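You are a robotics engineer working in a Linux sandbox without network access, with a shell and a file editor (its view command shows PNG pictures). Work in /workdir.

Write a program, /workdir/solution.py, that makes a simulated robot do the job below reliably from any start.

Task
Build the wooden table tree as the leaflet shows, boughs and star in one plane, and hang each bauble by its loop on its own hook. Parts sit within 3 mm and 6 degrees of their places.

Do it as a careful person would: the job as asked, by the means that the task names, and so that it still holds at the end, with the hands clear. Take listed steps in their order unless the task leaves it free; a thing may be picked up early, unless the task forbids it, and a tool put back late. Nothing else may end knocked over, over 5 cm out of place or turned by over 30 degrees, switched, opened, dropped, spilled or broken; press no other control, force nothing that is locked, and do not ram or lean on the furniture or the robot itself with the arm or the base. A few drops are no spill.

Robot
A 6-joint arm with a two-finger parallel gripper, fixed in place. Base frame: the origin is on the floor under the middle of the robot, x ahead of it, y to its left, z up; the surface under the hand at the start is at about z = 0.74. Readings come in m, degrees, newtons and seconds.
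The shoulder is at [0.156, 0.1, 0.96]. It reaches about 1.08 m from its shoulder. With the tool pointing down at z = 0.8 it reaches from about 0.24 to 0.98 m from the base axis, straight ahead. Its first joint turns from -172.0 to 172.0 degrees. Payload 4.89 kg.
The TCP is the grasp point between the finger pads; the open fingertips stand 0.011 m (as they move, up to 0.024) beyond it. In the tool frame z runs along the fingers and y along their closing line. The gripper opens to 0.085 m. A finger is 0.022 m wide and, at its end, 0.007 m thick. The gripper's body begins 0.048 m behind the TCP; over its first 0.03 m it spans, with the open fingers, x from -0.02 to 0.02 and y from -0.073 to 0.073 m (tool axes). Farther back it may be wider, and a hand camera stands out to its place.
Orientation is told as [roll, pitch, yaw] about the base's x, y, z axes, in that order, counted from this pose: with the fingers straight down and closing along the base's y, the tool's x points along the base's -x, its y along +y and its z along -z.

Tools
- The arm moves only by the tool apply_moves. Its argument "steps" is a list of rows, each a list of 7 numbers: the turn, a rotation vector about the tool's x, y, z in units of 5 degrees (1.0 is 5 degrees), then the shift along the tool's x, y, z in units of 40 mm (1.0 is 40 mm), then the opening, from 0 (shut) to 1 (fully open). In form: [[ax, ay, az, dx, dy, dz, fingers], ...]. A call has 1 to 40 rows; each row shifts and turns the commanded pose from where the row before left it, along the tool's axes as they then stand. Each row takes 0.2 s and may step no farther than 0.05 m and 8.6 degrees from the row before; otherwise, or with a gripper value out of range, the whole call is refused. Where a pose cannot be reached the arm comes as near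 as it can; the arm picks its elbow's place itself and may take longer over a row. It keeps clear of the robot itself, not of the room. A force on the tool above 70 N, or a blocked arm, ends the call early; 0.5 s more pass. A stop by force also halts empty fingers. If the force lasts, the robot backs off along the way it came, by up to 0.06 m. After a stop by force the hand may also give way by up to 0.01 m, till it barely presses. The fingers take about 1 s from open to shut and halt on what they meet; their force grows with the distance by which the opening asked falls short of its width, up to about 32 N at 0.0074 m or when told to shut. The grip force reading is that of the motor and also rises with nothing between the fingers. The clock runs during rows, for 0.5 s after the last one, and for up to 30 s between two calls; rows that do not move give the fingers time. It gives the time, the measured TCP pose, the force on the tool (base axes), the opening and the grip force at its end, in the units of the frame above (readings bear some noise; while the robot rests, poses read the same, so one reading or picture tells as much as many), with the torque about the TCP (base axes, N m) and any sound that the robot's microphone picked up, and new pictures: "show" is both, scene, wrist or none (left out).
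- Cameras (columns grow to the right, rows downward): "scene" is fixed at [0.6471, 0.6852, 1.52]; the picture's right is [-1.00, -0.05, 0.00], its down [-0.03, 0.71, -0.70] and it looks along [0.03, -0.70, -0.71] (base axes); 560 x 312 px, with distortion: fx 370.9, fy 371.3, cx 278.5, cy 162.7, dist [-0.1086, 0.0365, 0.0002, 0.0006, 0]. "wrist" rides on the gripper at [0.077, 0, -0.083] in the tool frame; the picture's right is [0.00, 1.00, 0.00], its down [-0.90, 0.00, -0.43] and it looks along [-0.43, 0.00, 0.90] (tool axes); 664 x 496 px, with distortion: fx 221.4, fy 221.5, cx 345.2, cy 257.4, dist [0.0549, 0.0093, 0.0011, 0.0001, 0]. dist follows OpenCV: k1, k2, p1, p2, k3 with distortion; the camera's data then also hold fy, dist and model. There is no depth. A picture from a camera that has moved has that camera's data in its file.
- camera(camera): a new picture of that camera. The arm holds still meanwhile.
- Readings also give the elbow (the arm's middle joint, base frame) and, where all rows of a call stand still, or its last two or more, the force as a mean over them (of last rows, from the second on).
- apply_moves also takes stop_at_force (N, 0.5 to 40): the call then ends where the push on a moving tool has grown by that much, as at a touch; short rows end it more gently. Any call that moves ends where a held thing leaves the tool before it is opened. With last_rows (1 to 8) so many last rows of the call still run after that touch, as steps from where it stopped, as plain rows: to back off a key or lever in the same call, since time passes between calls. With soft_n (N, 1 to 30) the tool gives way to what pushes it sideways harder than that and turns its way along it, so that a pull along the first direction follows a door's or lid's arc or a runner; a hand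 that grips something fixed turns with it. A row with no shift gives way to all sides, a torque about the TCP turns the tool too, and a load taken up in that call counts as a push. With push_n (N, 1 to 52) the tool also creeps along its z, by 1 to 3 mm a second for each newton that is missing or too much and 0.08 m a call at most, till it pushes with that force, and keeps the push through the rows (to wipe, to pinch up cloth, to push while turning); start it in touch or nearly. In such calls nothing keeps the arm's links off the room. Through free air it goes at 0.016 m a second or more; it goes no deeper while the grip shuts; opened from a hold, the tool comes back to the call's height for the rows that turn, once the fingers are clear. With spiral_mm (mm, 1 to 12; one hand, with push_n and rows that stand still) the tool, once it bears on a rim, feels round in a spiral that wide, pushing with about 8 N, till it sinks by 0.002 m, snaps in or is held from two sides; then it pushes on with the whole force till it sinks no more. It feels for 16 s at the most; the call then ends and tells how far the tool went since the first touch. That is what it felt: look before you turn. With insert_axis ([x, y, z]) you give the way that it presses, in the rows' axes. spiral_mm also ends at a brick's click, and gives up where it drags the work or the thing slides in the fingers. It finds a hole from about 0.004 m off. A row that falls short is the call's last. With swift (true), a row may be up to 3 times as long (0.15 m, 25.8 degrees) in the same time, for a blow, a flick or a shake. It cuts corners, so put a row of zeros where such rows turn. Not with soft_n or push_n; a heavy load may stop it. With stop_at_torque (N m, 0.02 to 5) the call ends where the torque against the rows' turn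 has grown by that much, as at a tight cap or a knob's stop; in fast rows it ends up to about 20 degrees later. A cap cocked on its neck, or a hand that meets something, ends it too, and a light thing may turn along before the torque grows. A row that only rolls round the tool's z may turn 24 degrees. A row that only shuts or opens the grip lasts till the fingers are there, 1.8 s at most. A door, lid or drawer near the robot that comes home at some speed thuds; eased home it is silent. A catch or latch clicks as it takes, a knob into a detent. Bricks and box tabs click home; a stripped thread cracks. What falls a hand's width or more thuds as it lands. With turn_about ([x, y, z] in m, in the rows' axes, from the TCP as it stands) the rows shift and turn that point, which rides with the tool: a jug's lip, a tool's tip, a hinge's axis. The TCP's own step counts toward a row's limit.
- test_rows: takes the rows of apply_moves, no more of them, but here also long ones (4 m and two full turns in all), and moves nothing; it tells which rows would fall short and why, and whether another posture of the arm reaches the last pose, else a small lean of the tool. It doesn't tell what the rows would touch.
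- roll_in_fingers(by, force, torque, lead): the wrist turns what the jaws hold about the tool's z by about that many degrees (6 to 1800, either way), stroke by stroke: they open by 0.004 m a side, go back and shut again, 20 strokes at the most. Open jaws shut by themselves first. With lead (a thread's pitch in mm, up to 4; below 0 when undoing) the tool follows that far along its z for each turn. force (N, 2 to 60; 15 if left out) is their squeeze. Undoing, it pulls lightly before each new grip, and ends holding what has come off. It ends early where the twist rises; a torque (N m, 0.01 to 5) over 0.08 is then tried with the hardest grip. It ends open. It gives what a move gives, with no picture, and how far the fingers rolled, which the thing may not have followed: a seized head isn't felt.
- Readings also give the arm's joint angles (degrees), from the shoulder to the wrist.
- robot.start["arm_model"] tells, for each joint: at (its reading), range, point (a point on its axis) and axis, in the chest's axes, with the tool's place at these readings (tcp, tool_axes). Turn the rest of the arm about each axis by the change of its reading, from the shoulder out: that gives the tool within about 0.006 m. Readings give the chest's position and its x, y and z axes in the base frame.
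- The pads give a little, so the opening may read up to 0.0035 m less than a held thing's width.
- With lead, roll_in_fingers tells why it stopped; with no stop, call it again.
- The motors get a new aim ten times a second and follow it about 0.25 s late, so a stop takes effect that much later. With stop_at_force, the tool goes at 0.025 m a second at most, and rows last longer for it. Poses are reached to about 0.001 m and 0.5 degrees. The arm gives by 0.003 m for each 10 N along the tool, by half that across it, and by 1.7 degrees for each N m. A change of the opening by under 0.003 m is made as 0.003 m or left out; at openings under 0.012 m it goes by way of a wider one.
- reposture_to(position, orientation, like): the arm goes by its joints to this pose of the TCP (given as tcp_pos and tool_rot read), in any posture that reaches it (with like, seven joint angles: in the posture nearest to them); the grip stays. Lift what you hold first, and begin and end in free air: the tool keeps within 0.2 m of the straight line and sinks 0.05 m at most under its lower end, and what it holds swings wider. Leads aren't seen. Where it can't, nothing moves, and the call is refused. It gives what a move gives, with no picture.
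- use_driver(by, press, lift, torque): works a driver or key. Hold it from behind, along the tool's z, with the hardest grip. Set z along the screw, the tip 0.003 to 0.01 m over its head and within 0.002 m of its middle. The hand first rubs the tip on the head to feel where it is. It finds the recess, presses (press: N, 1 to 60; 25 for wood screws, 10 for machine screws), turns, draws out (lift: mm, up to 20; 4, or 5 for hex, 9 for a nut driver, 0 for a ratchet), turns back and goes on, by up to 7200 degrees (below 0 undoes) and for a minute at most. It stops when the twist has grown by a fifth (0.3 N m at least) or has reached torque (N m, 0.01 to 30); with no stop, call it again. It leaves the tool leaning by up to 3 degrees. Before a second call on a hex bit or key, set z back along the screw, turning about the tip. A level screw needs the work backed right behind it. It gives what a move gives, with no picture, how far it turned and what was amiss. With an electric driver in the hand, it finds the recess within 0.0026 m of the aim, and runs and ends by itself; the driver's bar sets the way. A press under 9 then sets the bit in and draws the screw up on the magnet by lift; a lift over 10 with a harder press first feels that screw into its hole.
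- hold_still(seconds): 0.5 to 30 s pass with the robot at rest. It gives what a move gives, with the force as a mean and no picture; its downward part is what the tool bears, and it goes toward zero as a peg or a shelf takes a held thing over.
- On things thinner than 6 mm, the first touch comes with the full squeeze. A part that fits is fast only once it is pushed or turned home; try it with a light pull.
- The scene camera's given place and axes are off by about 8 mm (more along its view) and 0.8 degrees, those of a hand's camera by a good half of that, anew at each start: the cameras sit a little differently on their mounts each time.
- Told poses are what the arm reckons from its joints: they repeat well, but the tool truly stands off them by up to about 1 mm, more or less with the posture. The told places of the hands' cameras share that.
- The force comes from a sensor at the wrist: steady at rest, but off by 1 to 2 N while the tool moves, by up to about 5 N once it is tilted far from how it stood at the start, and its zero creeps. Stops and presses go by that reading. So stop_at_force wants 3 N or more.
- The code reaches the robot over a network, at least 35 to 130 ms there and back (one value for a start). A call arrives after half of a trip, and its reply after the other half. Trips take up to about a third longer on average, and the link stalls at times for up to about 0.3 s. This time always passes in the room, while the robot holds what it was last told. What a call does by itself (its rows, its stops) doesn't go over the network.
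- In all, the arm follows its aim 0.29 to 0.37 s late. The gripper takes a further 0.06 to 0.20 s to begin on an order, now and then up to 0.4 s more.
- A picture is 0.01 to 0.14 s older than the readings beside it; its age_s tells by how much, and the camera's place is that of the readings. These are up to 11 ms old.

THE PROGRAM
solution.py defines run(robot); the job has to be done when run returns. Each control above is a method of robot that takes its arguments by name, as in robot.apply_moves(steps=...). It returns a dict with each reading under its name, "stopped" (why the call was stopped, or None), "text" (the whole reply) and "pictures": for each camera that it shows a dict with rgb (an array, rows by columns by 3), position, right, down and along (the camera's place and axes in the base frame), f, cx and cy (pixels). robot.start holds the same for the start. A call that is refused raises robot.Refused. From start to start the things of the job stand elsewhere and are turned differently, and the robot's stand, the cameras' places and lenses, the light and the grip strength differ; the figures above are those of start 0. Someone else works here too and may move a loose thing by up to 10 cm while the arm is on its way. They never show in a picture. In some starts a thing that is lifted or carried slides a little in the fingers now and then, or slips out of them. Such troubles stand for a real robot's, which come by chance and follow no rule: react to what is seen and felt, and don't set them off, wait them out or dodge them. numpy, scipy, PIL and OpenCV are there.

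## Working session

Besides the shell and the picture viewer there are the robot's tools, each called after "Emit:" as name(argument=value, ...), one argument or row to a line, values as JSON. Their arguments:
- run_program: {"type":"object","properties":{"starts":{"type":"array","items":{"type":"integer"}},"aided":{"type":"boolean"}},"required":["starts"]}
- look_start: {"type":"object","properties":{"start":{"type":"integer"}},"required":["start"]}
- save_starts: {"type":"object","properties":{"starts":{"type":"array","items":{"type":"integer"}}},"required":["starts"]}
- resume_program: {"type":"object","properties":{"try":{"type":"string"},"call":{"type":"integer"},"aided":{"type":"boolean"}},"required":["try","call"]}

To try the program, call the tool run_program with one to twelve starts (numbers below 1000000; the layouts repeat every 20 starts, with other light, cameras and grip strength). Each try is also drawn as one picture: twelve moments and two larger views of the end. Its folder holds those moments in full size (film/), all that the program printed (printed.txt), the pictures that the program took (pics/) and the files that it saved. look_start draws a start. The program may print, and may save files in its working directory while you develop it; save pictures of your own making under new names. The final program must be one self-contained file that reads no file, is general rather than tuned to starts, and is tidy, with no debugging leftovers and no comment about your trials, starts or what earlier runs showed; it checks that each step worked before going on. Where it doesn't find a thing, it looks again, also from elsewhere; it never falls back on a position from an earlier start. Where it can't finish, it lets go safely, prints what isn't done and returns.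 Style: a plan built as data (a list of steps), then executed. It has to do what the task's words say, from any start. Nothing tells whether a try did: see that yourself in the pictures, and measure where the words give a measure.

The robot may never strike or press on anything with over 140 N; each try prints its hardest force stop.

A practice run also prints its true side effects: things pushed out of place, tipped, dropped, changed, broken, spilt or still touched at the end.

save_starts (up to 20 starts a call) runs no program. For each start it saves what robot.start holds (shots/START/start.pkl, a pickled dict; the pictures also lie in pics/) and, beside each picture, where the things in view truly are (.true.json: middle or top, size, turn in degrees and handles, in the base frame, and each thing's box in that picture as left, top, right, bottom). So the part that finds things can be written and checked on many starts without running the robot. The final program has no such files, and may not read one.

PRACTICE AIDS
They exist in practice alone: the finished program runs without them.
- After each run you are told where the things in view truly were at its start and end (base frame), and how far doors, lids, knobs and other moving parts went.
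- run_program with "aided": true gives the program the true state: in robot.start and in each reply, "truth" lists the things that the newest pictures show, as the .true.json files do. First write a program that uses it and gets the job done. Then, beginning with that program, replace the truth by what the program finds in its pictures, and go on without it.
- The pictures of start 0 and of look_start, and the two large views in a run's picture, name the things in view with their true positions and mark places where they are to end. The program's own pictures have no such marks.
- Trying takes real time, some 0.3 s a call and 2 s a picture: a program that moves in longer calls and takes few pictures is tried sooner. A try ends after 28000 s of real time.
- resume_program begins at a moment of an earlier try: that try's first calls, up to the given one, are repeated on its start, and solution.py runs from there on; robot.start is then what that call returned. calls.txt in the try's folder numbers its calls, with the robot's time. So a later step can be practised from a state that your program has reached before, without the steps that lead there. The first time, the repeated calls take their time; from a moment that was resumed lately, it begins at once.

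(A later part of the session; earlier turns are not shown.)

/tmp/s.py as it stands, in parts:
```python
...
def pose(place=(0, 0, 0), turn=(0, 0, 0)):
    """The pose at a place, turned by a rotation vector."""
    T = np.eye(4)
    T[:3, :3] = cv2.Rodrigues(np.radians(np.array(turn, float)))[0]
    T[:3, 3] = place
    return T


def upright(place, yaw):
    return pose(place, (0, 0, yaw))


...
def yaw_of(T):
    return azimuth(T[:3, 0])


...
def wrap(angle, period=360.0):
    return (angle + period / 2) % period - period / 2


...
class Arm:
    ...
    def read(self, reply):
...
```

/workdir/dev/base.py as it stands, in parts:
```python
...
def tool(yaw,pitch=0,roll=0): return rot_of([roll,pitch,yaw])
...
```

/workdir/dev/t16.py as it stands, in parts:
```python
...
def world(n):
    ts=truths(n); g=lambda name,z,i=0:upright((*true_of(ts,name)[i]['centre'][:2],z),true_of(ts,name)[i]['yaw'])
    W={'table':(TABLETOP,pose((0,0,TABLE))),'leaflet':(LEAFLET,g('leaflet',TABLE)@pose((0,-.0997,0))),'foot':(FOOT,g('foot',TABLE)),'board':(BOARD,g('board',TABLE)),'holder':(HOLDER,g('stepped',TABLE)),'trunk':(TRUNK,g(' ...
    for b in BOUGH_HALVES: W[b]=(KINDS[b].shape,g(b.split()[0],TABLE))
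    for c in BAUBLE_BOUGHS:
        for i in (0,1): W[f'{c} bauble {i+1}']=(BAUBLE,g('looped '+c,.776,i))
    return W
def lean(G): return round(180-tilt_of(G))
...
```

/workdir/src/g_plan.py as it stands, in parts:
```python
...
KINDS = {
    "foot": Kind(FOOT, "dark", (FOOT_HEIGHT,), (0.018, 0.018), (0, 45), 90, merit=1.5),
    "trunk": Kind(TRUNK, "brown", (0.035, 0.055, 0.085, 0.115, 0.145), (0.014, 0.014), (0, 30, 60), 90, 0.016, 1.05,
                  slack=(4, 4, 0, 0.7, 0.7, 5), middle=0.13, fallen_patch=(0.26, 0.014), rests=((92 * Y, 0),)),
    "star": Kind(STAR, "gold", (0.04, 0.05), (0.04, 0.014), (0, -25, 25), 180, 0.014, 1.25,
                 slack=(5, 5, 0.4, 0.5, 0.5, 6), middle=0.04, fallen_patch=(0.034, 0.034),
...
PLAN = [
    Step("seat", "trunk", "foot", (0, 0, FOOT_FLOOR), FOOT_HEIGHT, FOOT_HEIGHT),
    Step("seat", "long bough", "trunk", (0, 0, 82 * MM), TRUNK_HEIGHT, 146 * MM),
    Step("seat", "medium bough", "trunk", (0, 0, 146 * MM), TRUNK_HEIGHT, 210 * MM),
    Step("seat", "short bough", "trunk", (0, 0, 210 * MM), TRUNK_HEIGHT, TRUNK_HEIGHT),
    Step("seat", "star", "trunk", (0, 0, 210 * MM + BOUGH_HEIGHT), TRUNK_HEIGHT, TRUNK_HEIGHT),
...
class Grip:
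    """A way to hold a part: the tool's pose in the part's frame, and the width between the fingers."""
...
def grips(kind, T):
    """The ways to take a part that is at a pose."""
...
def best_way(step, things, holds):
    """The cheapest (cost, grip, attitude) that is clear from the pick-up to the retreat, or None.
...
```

Emit:
run_program(
  starts=[180,181,182,183,184,185,186,187,188,189,190,191],
)

```text
start 180: the program ran to its end; ended at 557 s after 187 calls; force stops 0; side effects: none; picture: runs/040_start180/film.png
truly, at the start (base frame, m): round tree foot middle [0.592, 0.003, 0.758], turned 9.0 degrees; stepped tree trunk middle [0.887, -0.088, 0.878], turned -131.0 degrees; tree star middle [0.521, -0.253, 0.802], turned -133.0 degrees; long fir bough middle [0.908, 0.205, 0.757], turned 148.0 degrees; looped red bauble middle [0.413, -0.109, 0.785], turned -133.0 degrees; looped red bauble middle [0.372, -0.153, 0.785], turned -133.0 degrees; medium fir bough middle [0.799, 0.151, 0.757], turned -26.0 degrees; looped silver bauble middle [0.454, -0.148, 0.785], turned -133.0 degrees; looped silver bauble middle [0.413, -0.192, 0.785], turned -133.0 degrees; short fir bough middle [0.716, 0.101, 0.757], turned -49.0 degrees; looped blue bauble middle [0.495, -0.187, 0.785], turned -133.0 degrees; looped blue bauble middle [0.453, -0.23, 0.785], turned -133.0 degrees; dimpled bauble board middle [0.454, -0.19, 0.753], turned -133.0 degrees; tree leaflet middle [0.724, -0.321, 0.873], turned -131.0 degrees
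truly, at the end (base frame, m): round tree foot middle [0.592, 0.003, 0.758], turned 9.0 degrees; stepped tree trunk middle [0.592, 0.003, 0.879], turned -82.0 degrees; tree star middle [0.592, 0.003, 1.026], turned 98.0 degrees; long fir bough middle [0.592, 0.003, 0.845], turned 98.0 degrees; looped red bauble middle [0.574, 0.126, 0.81], turned 99.0 degrees; looped red bauble middle [0.61, -0.121, 0.81], turned -81.0 degrees; medium fir bough middle [0.592, 0.003, 0.909], turned 98.0 degrees; looped silver bauble middle [0.605, -0.09, 0.874], turned -81.0 degrees; looped silver bauble middle [0.579, 0.095, 0.874], turned 100.0 degrees; short fir bough middle [0.592, 0.002, 0.973], turned 98.0 degrees; looped blue bauble middle [0.601, -0.057, 0.938], turned -82.0 degrees; looped blue bauble middle [0.583, 0.063, 0.938], turned 99.0 degrees; dimpled bauble board middle [0.454, -0.19, 0.753], turned -133.0 degrees
The tree is built and its baubles hang.

start 181: the program ran to its end; ended at 557 s after 189 calls; force stops 0; side effects: none; picture: runs/040_start181/film.png
truly, at the start (base frame, m): round tree foot middle [0.526, 0.037, 0.758], turned -34.0 degrees; stepped tree trunk middle [0.888, 0.033, 0.878], turned -116.0 degrees; tree star middle [0.475, -0.221, 0.802], turned -138.0 degrees; long fir bough middle [0.888, 0.288, 0.757], turned -69.0 degrees; looped red bauble middle [0.378, -0.07, 0.785], turned -138.0 degrees; looped red bauble middle [0.333, -0.111, 0.785], turned -138.0 degrees; medium fir bough middle [0.807, 0.209, 0.757], turned -48.0 degrees; looped silver bauble middle [0.415, -0.112, 0.785], turned -138.0 degrees; looped silver bauble middle [0.371, -0.152, 0.785], turned -138.0 degrees; short fir bough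 middle [0.694, 0.175, 0.757], turned -84.0 degrees; looped blue bauble middle [0.453, -0.153, 0.785], turned -138.0 degrees; looped blue bauble middle [0.409, -0.193, 0.785], turned -138.0 degrees; dimpled bauble board middle [0.413, -0.153, 0.753], turned -138.0 degrees; trunk holder block middle [0.888, 0.033, 0.755], turned -116.0 degrees; tree leaflet middle [0.759, -0.269, 0.873], turned -144.0 degrees
truly, at the end (base frame, m): round tree foot middle [0.525, 0.037, 0.758], turned -34.0 degrees; stepped tree trunk middle [0.525, 0.037, 0.879], turned -124.0 degrees; tree star middle [0.525, 0.037, 1.026], turned 146.0 degrees; long fir bough middle [0.525, 0.037, 0.845], turned -34.0 degrees; looped red bauble middle [0.421, 0.107, 0.81], turned -40.0 degrees; looped red bauble middle [0.629, -0.033, 0.81], turned 144.0 degrees; medium fir bough middle [0.525, 0.037, 0.909], turned -34.0 degrees; looped silver bauble middle [0.449, 0.089, 0.874], turned 147.0 degrees; looped silver bauble middle [0.602, -0.015, 0.874], turned -33.0 degrees; short fir bough middle [0.525, 0.037, 0.973], turned -35.0 degrees; looped blue bauble middle [0.476, 0.071, 0.938], turned 143.0 degrees; looped blue bauble middle [0.576, 0.002, 0.938], turned -34.0 degrees; dimpled bauble board middle [0.414, -0.154, 0.753], turned -138.0 degrees; tree leaflet middle [0.759, -0.269, 0.873], turned -144.0 degrees
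The tree is built and its baubles hang.

start 182: the program ran to its end; ended at 516 s after 186 calls; force stops 0; side effects: none; picture: runs/040_start182/film.png
truly, at the start (base frame, m): round tree foot middle [0.62, -0.054, 0.758], turned -74.0 degrees; stepped tree trunk middle [0.805, 0.011, 0.878], turned -133.0 degrees; tree star middle [0.564, -0.31, 0.802], turned -135.0 degrees; long fir bough middle [0.856, 0.173, 0.757], turned -51.0 degrees; looped red bauble middle [0.459, -0.164, 0.785], turned -135.0 degrees; looped red bauble middle [0.416, -0.207, 0.785], turned -135.0 degrees; medium fir bough middle [0.77, 0.167, 0.757], turned -45.0 degrees; looped silver bauble middle [0.498, -0.204, 0.785], turned -135.0 degrees; looped silver bauble middle [0.456, -0.246, 0.785], turned -135.0 degrees; short fir bough middle [0.662, 0.164, 0.757], turned -59.0 degrees; looped blue bauble middle [0.538, -0.243, 0.785], turned -135.0 degrees; looped blue bauble middle [0.496, -0.286, 0.785], turned -135.0 degrees; trunk holder block middle [0.805, 0.011, 0.755], turned -133.0 degrees
truly, at the end (base frame, m): round tree foot middle [0.621, -0.054, 0.758], turned -76.0 degrees; stepped tree trunk middle [0.621, -0.054, 0.879], turned -76.0 degrees; tree star middle [0.621, -0.054, 1.026], turned 103.0 degrees; long fir bough middle [0.621, -0.054, 0.845], turned -76.0 degrees; looped red bauble middle [0.592, 0.067, 0.81], turned 104.0 degrees; looped red bauble middle [0.651, -0.175, 0.81], turned -64.0 degrees; medium fir bough middle [0.621, -0.054, 0.909], turned -76.0 degrees; looped silver bauble middle [0.6, 0.036, 0.874], turned 105.0 degrees; looped silver bauble middle [0.643, -0.145, 0.874], turned -76.0 degrees; short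 fir bough middle [0.621, -0.054, 0.973], turned -76.0 degrees; looped blue bauble middle [0.607, 0.005, 0.938], turned 104.0 degrees; looped blue bauble middle [0.636, -0.113, 0.938], turned -75.0 degrees; dimpled bauble board middle [0.498, -0.246, 0.753], turned -135.0 degrees; tree leaflet middle [0.796, -0.29, 0.873], turned -135.0 degrees; trunk holder block middle [0.805, 0.011, 0.755], turned -133.0 degrees
The tree is built and its baubles hang.

start 183: the program ran to its end; ended at 597 s after 191 calls; force stops 0; side effects: none; picture: runs/040_start183/film.png
truly, at the start (base frame, m): round tree foot middle [0.73, -0.077, 0.758], turned 106.0 degrees; stepped tree trunk middle [0.938, 0.016, 0.878], turned -138.0 degrees; tree star middle [0.569, -0.226, 0.802], turned -121.0 degrees; long fir bough middle [0.993, 0.191, 0.757], turned 107.0 degrees; looped red bauble middle [0.432, -0.11, 0.785], turned -121.0 degrees; looped red bauble middle [0.402, -0.162, 0.785], turned -121.0 degrees; medium fir bough middle [0.807, 0.197, 0.757], turned -50.0 degrees; looped silver bauble middle [0.48, -0.139, 0.785], turned -121.0 degrees; looped silver bauble middle [0.45, -0.19, 0.785], turned -121.0 degrees; short fir bough middle [0.627, 0.098, 0.757], turned 60.0 degrees; looped blue bauble middle [0.529, -0.167, 0.785], turned -121.0 degrees; looped blue bauble middle [0.498, -0.219, 0.785], turned -121.0 degrees; dimpled bauble board middle [0.49, -0.179, 0.753], turned -121.0 degrees
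truly, at the end (base frame, m): round tree foot middle [0.73, -0.077, 0.758], turned 106.0 degrees; stepped tree trunk middle [0.73, -0.077, 0.879], turned -164.0 degrees; tree star middle [0.73, -0.077, 1.026], turned -163.0 degrees; long fir bough middle [0.73, -0.077, 0.845], turned -164.0 degrees; looped red bauble middle [0.61, -0.112, 0.81], turned -165.0 degrees; looped red bauble middle [0.849, -0.042, 0.81], turned 27.0 degrees; medium fir bough middle [0.73, -0.077, 0.909], turned 16.0 degrees; looped silver bauble middle [0.641, -0.103, 0.874], turned -163.0 degrees; looped silver bauble middle [0.818, -0.051, 0.874], turned 18.0 degrees; short fir bough middle [0.73, -0.077, 0.973], turned 16.0 degrees; looped blue bauble middle [0.788, -0.06, 0.938], turned 14.0 degrees; looped blue bauble middle [0.671, -0.094, 0.938], turned -164.0 degrees; trunk holder block middle [0.938, 0.016, 0.755], turned -138.0 degrees; tree leaflet middle [0.869, -0.274, 0.873], turned -135.0 degrees; dimpled bauble board middle [0.49, -0.179, 0.753], turned -121.0 degrees
The tree is built and its baubles hang.

start 184: the program ran to its end; ended at 559 s after 184 calls; force stops 0; side effects: none; picture: runs/040_start184/film.png
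truly, at the start (base frame, m): round tree foot middle [0.578, -0.181, 0.758], turned -25.0 degrees; stepped tree trunk middle [0.857, -0.097, 0.878], turned -136.0 degrees; tree star middle [0.509, -0.408, 0.802], turned -130.0 degrees; long fir bough middle [0.783, 0.116, 0.757], turned 138.0 degrees; looped red bauble middle [0.392, -0.272, 0.785], turned -130.0 degrees; looped red bauble middle [0.354, -0.319, 0.785], turned -130.0 degrees; medium fir bough middle [0.705, 0.085, 0.757], turned -63.0 degrees; looped silver bauble middle [0.435, -0.308, 0.785], turned -130.0 degrees; looped silver bauble middle [0.397, -0.354, 0.785], turned -130.0 degrees; short fir bough middle [0.664, -0.001, 0.757], turned -40.0 degrees; looped blue bauble middle [0.478, -0.344, 0.785], turned -130.0 degrees; looped blue bauble middle [0.44, -0.39, 0.785], turned -130.0 degrees; dimpled bauble board middle [0.438, -0.35, 0.753], turned -130.0 degrees; tree leaflet middle [0.761, -0.397, 0.873], turned -135.0 degrees
truly, at the end (base frame, m): round tree foot middle [0.578, -0.181, 0.758], turned -25.0 degrees; stepped tree trunk middle [0.578, -0.181, 0.879], turned -115.0 degrees; tree star middle [0.578, -0.181, 1.026], turned 65.0 degrees; long fir bough middle [0.578, -0.181, 0.845], turned -115.0 degrees; looped red bauble middle [0.525, -0.294, 0.81], turned -116.0 degrees; looped red bauble middle [0.631, -0.067, 0.81], turned -115.0 degrees; medium fir bough middle [0.578, -0.181, 0.909], turned 65.0 degrees; looped silver bauble middle [0.539, -0.265, 0.875], turned -113.0 degrees; looped silver bauble middle [0.616, -0.097, 0.874], turned -114.0 degrees; short fir bough middle [0.578, -0.182, 0.973], turned 65.0 degrees; looped blue bauble middle [0.552, -0.237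, 0.938], turned -115.0 degrees; looped blue bauble middle [0.603, -0.126, 0.938], turned 65.0 degrees; dimpled bauble board middle [0.438, -0.35, 0.753], turned -130.0 degrees; tree leaflet middle [0.761, -0.397, 0.873], turned -135.0 degrees
The tree is built and its baubles hang.

start 185: the program ran to its end; ended at 574 s after 190 calls; force stops 0; side effects: none; picture: runs/040_start185/film.png
truly, at the start (base frame, m): round tree foot middle [0.33, -0.472, 0.758], turned 138.0 degrees; stepped tree trunk middle [0.524, -0.571, 0.878], turned -151.0 degrees; tree star middle [0.132, -0.665, 0.802], turned -173.0 degrees; long fir bough middle [0.723, -0.547, 0.757], turned -113.0 degrees; looped red bauble middle [0.14, -0.486, 0.785], turned -173.0 degrees; looped red bauble middle [0.08, -0.493, 0.785], turned -173.0 degrees; medium fir bough middle [0.63, -0.469, 0.757], turned -90.0 degrees; looped silver bauble middle [0.147, -0.542, 0.785], turned -173.0 degrees; looped silver bauble middle [0.087, -0.549, 0.785], turned -173.0 degrees; short fir bough middle [0.533, -0.404, 0.757], turned 72.0 degrees; looped blue bauble middle [0.154, -0.597, 0.785], turned -173.0 degrees; looped blue bauble middle [0.094, -0.605, 0.785], turned -173.0 degrees; trunk holder block middle [0.524, -0.571, 0.755], turned -151.0 degrees; dimpled bauble board middle [0.12, -0.574, 0.753], turned -173.0 degrees
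truly, at the end (base frame, m): round tree foot middle [0.33, -0.472, 0.758], turned 138.0 degrees; stepped tree trunk middle [0.33, -0.472, 0.879], turned -132.0 degrees; tree star middle [0.33, -0.472, 1.026], turned -41.0 degrees; long fir bough middle [0.33, -0.472, 0.845], turned -41.0 degrees; looped red bauble middle [0.236, -0.389, 0.81], turned -41.0 degrees; looped red bauble middle [0.423, -0.555, 0.81], turned 139.0 degrees; medium fir bough middle [0.33, -0.472, 0.909], turned -42.0 degrees; looped silver bauble middle [0.26, -0.41, 0.874], turned 138.0 degrees; looped silver bauble middle [0.399, -0.534, 0.874], turned 138.0 degrees; short fir bough middle [0.33, -0.472, 0.973], turned 138.0 degrees; looped blue bauble middle [0.284, -0.432, 0.938], turned 138.0 degrees; looped blue bauble middle [0.376, -0.513, 0.938], turned 139.0 degrees; trunk holder block middle [0.524, -0.571, 0.755], turned -151.0 degrees
Setback: out of reach, approached as far as the arm can.
The tree is built and its baubles hang.

start 186: the program ran to its end; ended at 543 s after 184 calls; force stops 0; side effects: none; picture: runs/040_start186/film.png
truly, at the start (base frame, m): round tree foot middle [0.629, -0.082, 0.758], turned -87.0 degrees; stepped tree trunk middle [0.852, 0.022, 0.878], turned -142.0 degrees; tree star middle [0.487, -0.27, 0.802], turned -144.0 degrees; long fir bough middle [0.843, 0.248, 0.757], turned -41.0 degrees; looped red bauble middle [0.408, -0.109, 0.785], turned -144.0 degrees; looped red bauble middle [0.359, -0.144, 0.785], turned -144.0 degrees; medium fir bough middle [0.752, 0.176, 0.757], turned 124.0 degrees; looped silver bauble middle [0.441, -0.155, 0.785], turned -144.0 degrees; looped silver bauble middle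 [0.392, -0.19, 0.785], turned -144.0 degrees; short fir bough middle [0.692, 0.15, 0.757], turned -44.0 degrees; looped blue bauble middle [0.474, -0.2, 0.785], turned -144.0 degrees; looped blue bauble middle [0.425, -0.235, 0.785], turned -144.0 degrees; dimpled bauble board middle [0.434, -0.196, 0.753], turned -144.0 degrees
truly, at the end (base frame, m): round tree foot middle [0.629, -0.082, 0.758], turned -87.0 degrees; stepped tree trunk middle [0.629, -0.082, 0.879], turned -177.0 degrees; tree star middle [0.629, -0.082, 1.026], turned 92.0 degrees; long fir bough middle [0.629, -0.082, 0.845], turned -87.0 degrees; looped red bauble middle [0.623, 0.042, 0.81], turned -86.0 degrees; looped red bauble middle [0.634, -0.207, 0.81], turned 98.0 degrees; medium fir bough middle [0.629, -0.082, 0.909], turned 92.0 degrees; looped silver bauble middle [0.625, 0.01, 0.874], turned 93.0 degrees; looped silver bauble middle [0.633, -0.176, 0.874], turned -88.0 degrees; short fir bough middle [0.629, -0.082, 0.973], turned -88.0 degrees; looped blue bauble middle [0.627, -0.021, 0.938], turned 92.0 degrees; looped blue bauble middle [0.631, -0.143, 0.938], turned -87.0 degrees; dimpled bauble board middle [0.434, -0.196, 0.753], turned -144.0 degrees; tree leaflet middle [0.781, -0.294, 0.873], turned -135.0 degrees
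The tree is built and its baubles hang.

start 187: the program ran to its end; ended at 565 s after 186 calls; force stops 0; side effects: none; picture: runs/040_start187/film.png
truly, at the start (base frame, m): round tree foot middle [0.554, -0.084, 0.758], turned -19.0 degrees; stepped tree trunk middle [0.833, -0.005, 0.878], turned -152.0 degrees; tree star middle [0.475, -0.347, 0.802], turned -131.0 degrees; long fir bough middle [0.832, 0.209, 0.757], turned 111.0 degrees; looped red bauble middle [0.361, -0.209, 0.785], turned -131.0 degrees; looped red bauble middle [0.321, -0.254, 0.785], turned -131.0 degrees; medium fir bough middle [0.713, 0.158, 0.757], turned -32.0 degrees; looped silver bauble middle [0.403, -0.246, 0.785], turned -131.0 degrees; looped silver bauble middle [0.364, -0.291, 0.785], turned -131.0 degrees; short fir bough middle [0.654, 0.04, 0.757], turned -36.0 degrees; looped blue bauble middle [0.445, -0.282, 0.785], turned -131.0 degrees; looped blue bauble middle [0.406, -0.328, 0.785], turned -131.0 degrees; trunk holder block middle [0.833, -0.005, 0.755], turned -152.0 degrees
truly, at the end (base frame, m): round tree foot middle [0.554, -0.084, 0.758], turned -19.0 degrees; stepped tree trunk middle [0.554, -0.084, 0.879], turned -109.0 degrees; tree star middle [0.554, -0.084, 1.026], turned -109.0 degrees; long fir bough middle [0.554, -0.084, 0.845], turned -109.0 degrees; looped red bauble middle [0.513, -0.202, 0.81], turned -109.0 degrees; looped red bauble middle [0.596, 0.034, 0.81], turned -110.0 degrees; medium fir bough middle [0.554, -0.084, 0.909], turned 71.0 degrees; looped silver bauble middle [0.523, -0.171, 0.874], turned -110.0 degrees; looped silver bauble middle [0.585, 0.004, 0.874], turned -110.0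 degrees; short fir bough middle [0.554, -0.084, 0.973], turned -109.0 degrees; looped blue bauble middle [0.574, -0.026, 0.938], turned 71.0 degrees; looped blue bauble middle [0.534, -0.141, 0.938], turned 71.0 degrees
The tree is built and its baubles hang.

start 188: the program ran to its end; ended at 571 s after 186 calls; force stops 0; side effects: none; picture: runs/040_start188/film.png
truly, at the start (base frame, m): round tree foot middle [0.647, -0.015, 0.758], turned -138.0 degrees; stepped tree trunk middle [0.945, -0.035, 0.878], turned -142.0 degrees; tree star middle [0.488, -0.224, 0.802], turned -145.0 degrees; long fir bough middle [0.859, 0.255, 0.757], turned -52.0 degrees; looped red bauble middle [0.411, -0.062, 0.785], turned -145.0 degrees; looped red bauble middle [0.361, -0.097, 0.785], turned -145.0 degrees; medium fir bough middle [0.83, 0.171, 0.757], turned -55.0 degrees; looped silver bauble middle [0.443, -0.108, 0.785], turned -145.0 degrees; looped silver bauble middle [0.394, -0.143, 0.785], turned -145.0 degrees; short fir bough middle [0.692, 0.141, 0.757], turned -58.0 degrees; looped blue bauble middle [0.475, -0.154, 0.785], turned -145.0 degrees; looped blue bauble middle [0.426, -0.188, 0.785], turned -145.0 degrees
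truly, at the end (base frame, m): round tree foot middle [0.647, -0.015, 0.758], turned -138.0 degrees; stepped tree trunk middle [0.647, -0.015, 0.879], turned -48.0 degrees; tree star middle [0.647, -0.015, 1.026], turned -138.0 degrees; long fir bough middle [0.647, -0.015, 0.845], turned 42.0 degrees; looped red bauble middle [0.554, -0.098, 0.81], turned 42.0 degrees; looped red bauble middle [0.741, 0.068, 0.81], turned -135.0 degrees; medium fir bough middle [0.647, -0.015, 0.909], turned 42.0 degrees; looped silver bauble middle [0.579, -0.077, 0.875], turned -139.0 degrees; looped silver bauble middle [0.717, 0.047, 0.874], turned -139.0 degrees; short fir bough middle [0.647, -0.015, 0.973], turned 42.0 degrees; looped blue bauble middle [0.603, -0.056, 0.939], turned -140.0 degrees; looped blue bauble middle [0.693, 0.026, 0.938], turned 40.0 degrees; dimpled bauble board middle [0.435, -0.149, 0.753], turned -145.0 degrees; tree leaflet middle [0.746, -0.242, 0.873], turned -128.0 degrees
The tree is built and its baubles hang.

start 189: the program ran to its end; ended at 588 s after 196 calls; force stops 0; side effects: none; picture: runs/040_start189/film.png
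truly, at the start (base frame, m): round tree foot middle [0.633, -0.119, 0.758], turned -68.0 degrees; stepped tree trunk middle [0.822, -0.041, 0.878], turned -130.0 degrees; tree star middle [0.539, -0.307, 0.802], turned -137.0 degrees; long fir bough middle [0.893, 0.156, 0.757], turned -38.0 degrees; looped red bauble middle [0.44, -0.158, 0.785], turned -137.0 degrees; looped red bauble middle [0.396, -0.199, 0.785], turned -137.0 degrees; medium fir bough middle [0.813, 0.114, 0.757], turned -29.0 degrees; looped silver bauble middle [0.478, -0.199, 0.785], turned -137.0 degrees; looped silver bauble middle [0.435, -0.24, 0.785], turned -137.0 degrees; short fir bough middle [0.581, 0.084, 0.757], turned 29.0 degrees; looped blue bauble middle [0.517, -0.24, 0.785], turned -137.0 degrees; looped blue bauble middle [0.473, -0.281, 0.785], turned -137.0 degrees; dimpled bauble board middle [0.476, -0.241, 0.753], turned -137.0 degrees; tree leaflet middle [0.796, -0.291, 0.873], turned -135.0 degrees
truly, at the end (base frame, m): round tree foot middle [0.633, -0.119, 0.758], turned -68.0 degrees; stepped tree trunk middle [0.633, -0.119, 0.879], turned -69.0 degrees; tree star middle [0.633, -0.119, 1.026], turned -159.0 degrees; long fir bough middle [0.633, -0.118, 0.845], turned 21.0 degrees; looped red bauble middle [0.516, -0.163, 0.81], turned -159.0 degrees; looped red bauble middle [0.75, -0.074, 0.81], turned 18.0 degrees; medium fir bough middle [0.633, -0.119, 0.909], turned 21.0 degrees; looped silver bauble middle [0.547, -0.152, 0.874], turned -159.0 degrees; looped silver bauble middle [0.72, -0.085, 0.874], turned 21.0 degrees; short fir bough middle [0.633, -0.118, 0.973], turned 21.0 degrees; looped blue bauble middle [0.69, -0.097, 0.938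], turned 21.0 degrees; looped blue bauble middle [0.576, -0.14, 0.938], turned -159.0 degrees; trunk holder block middle [0.822, -0.041, 0.755], turned -130.0 degrees; dimpled bauble board middle [0.476, -0.241, 0.753], turned -137.0 degrees; tree leaflet middle [0.796, -0.291, 0.873], turned -135.0 degrees
The tree is built and its baubles hang.

start 190: the program ran to its end; ended at 581 s after 194 calls; force stops 0; side effects: none; picture: runs/040_start190/film.png
truly, at the start (base frame, m): round tree foot middle [0.554, -0.127, 0.758], turned -51.0 degrees; stepped tree trunk middle [0.899, -0.095, 0.878], turned -107.0 degrees; tree star middle [0.453, -0.309, 0.802], turned -135.0 degrees; long fir bough middle [0.965, 0.092, 0.757], turned -46.0 degrees; looped red bauble middle [0.349, -0.163, 0.785], turned -135.0 degrees; looped red bauble middle [0.306, -0.205, 0.785], turned -135.0 degrees; medium fir bough middle [0.782, 0.117, 0.757], turned 164.0 degrees; looped silver bauble middle [0.388, -0.202, 0.785], turned -135.0 degrees; looped silver bauble middle [0.346, -0.245, 0.785], turned -135.0 degrees; short fir bough middle [0.715, 0.008, 0.757], turned -36.0 degrees; looped blue bauble middle [0.428, -0.242, 0.785], turned -135.0 degrees; looped blue bauble middle [0.386, -0.284, 0.785], turned -135.0 degrees; dimpled bauble board middle [0.388, -0.244, 0.753], turned -135.0 degrees; tree leaflet middle [0.737, -0.366, 0.873], turned -139.0 degrees; trunk holder block middle [0.899, -0.095, 0.755], turned -107.0 degrees
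truly, at the end (base frame, m): round tree foot middle [0.553, -0.126, 0.758], turned -51.0 degrees; stepped tree trunk middle [0.553, -0.126, 0.879], turned -142.0 degrees; tree star middle [0.553, -0.126, 1.026], turned -142.0 degrees; long fir bough middle [0.553, -0.126, 0.845], turned 39.0 degrees; looped red bauble middle [0.455, -0.204, 0.81], turned -142.0 degrees; looped red bauble middle [0.65, -0.048, 0.81], turned 46.0 degrees; medium fir bough middle [0.553, -0.126, 0.909], turned -141.0 degrees; looped silver bauble middle [0.48, -0.184, 0.874], turned -142.0 degrees; looped silver bauble middle [0.625, -0.069, 0.874], turned 38.0 degrees; short fir bough middle [0.553, -0.126, 0.973], turned -142.0 degrees; looped blue bauble middle [0.6, -0.089, 0.938], turned 38.0 degrees; looped blue bauble middle [0.505, -0.164, 0.938], turned -142.0 degrees; dimpled bauble board middle [0.388, -0.244, 0.753], turned -135.0 degrees
The tree is built and its baubles hang.

start 191: the program ran to its end; ended at 679 s after 274 calls; force stops 0; side effects: none; picture: runs/040_start191/film.png
truly, at the start (base frame, m): round tree foot middle [0.653, -0.21, 0.758], turned 177.0 degrees; stepped tree trunk middle [0.888, -0.113, 0.878], turned -172.0 degrees; tree star middle [0.526, -0.384, 0.802], turned -137.0 degrees; long fir bough middle [0.942, 0.04, 0.757], turned -55.0 degrees; looped red bauble middle [0.427, -0.234, 0.785], turned -137.0 degrees; looped red bauble middle [0.384, -0.275, 0.785], turned -137.0 degrees; medium fir bough middle [0.761, 0.075, 0.757], turned -45.0 degrees; looped silver bauble middle [0.466, -0.275, 0.785], turned -137.0 degrees; looped silver bauble middle [0.422, -0.316, 0.785], turned -137.0 degrees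; short fir bough middle [0.696, 0.013, 0.757], turned 168.0 degrees; looped blue bauble middle [0.504, -0.316, 0.785], turned -137.0 degrees; looped blue bauble middle [0.46, -0.357, 0.785], turned -137.0 degrees; capless gold bauble middle [0.913, 0.305, 0.782], turned -135.0 degrees
truly, at the end (base frame, m): round tree foot middle [0.652, -0.21, 0.758], turned 177.0 degrees; stepped tree trunk middle [0.652, -0.21, 0.879], turned 176.0 degrees; tree star middle [0.652, -0.21, 1.026], turned 85.0 degrees; long fir bough middle [0.652, -0.21, 0.845], turned -94.0 degrees; looped red bauble middle [0.66, -0.085, 0.811], turned 86.0 degrees; looped red bauble middle [0.643, -0.334, 0.81], turned -96.0 degrees; medium fir bough middle [0.652, -0.21, 0.909], turned -95.0 degrees; looped silver bauble middle [0.66, -0.118, 0.874], turned 85.0 degrees; looped silver bauble middle [0.644, -0.302, 0.874], turned -97.0 degrees; short fir bough middle [0.652, -0.21, 0.973], turned 85.0 degrees; looped blue bauble middle [0.657, -0.149, 0.938], turned 86.0 degrees; looped blue bauble middle [0.647, -0.27, 0.938], turned -95.0 degrees; dimpled bauble board middle [0.463, -0.317, 0.753], turned -137.0 degrees; tree leaflet middle [0.774, -0.431, 0.873], turned -136.0 degrees
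Setback: the trunk does not go in.
The tree is built and its baubles hang.
```

```bash
cd /workdir
cat > dev/t76.py <<'E'
exec(open('/workdir/dev/t16.py').read().split("if __name__")[0])
# for each layout/plane/red hook: which (yaw offset, lean) grips allow an upright release; and also after a slide of 8 mm
for n in map(int,sys.argv[1:]):
  for plane in (0,90):
    W=world(n)
    for s in PLAN:
        k=KINDS[s.part]
        if s.part.startswith('red'):
            c,A=attitudes(s); keep=c<1e-6; orig=attitudes; attitudes=lambda s:(c[keep],A[keep]); ok={}
            for g in grips(k,W[s.part][1]):
                y=round(wrap(yaw_of(g.tool),180)); l=lean(g.tool)
                if abs(y)<=60 and best_way(s,W,[g]):
                    W2={a:b for a,b in W.items() if a!=s.part}
                    ok[y,l]=max(ok.get((y,l),0),1+all(best_way(s,W2,[Grip(0,pose(turn=r*X)@g.tool@pose(d*Z),g.width)]) is not None for d,r in((.008,0),(0,6),(0,-6))))
            attitudes=orig
            print(n,plane,s.part,' '.join(f"{y}:"+''.join(' .#'[ok.get((y,l),0)] for l in range(10,56,5))+'|' for y in range(-60,61,10) if any(a==y for a,_ in ok)),flush=True)
        W[s.part]=(k.shape,W[s.onto][1]@upright(s.place,plane if s.part=='trunk' else 0))
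E
(timeout 500 python3 dev/t76.py 1 2 5 > /tmp/a0.txt 2>&1 &) ; timeout 500 python3 dev/t76.py 3 9 10; sleep 3; cat /tmp/a0.txt
```

```text
3 0 red bauble 1 -20:      .   | -10:    .#### | 0:  ..##### | 10:    .#### | 20:      ..# | 30:        . |
3 0 red bauble 2 
3 90 red bauble 1 -20:      .   | -10:    .#    | 0:  ..##    | 10:    .###  | 20:      ..  |
3 90 red bauble 2 
9 0 red bauble 1 
9 0 red bauble 2 -10:    .#### | 0:  ..##### | 10:    .#####| 20:      ..# | 30:        . |
9 90 red bauble 1 
9 90 red bauble 2 -10:    .##   | 0:  ..######| 10:    .##.  | 20:      ..  |
10 0 red bauble 1 
10 0 red bauble 2 -10:    .####.| 0:  ..#.    |
10 90 red bauble 1 0:        .#| 10:       .##| 20:      ..# | 30:        . |
10 90 red bauble 2 
1 0 red bauble 1 
1 0 red bauble 2 -10:     .    | 0:  .       |
1 90 red bauble 1 
1 90 red bauble 2 0:  ..#     | 10:    .#    |
2 0 red bauble 1 
2 0 red bauble 2 -20:      ..##| -10:    .#### | 0:  ..##### | 10:    .#### | 20:      ..# | 30:        . |
2 90 red bauble 1 
2 90 red bauble 2 0:  ..      | 10:     .    |
5 0 red bauble 1 0:  .       |
5 0 red bauble 2 0:    ..    |
5 90 red bauble 1 0:  .       |
5 90 red bauble 2 -10:     #    | 0:  ..##    | 10:    .##   | 20:      ..# | 30:        ..|
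```

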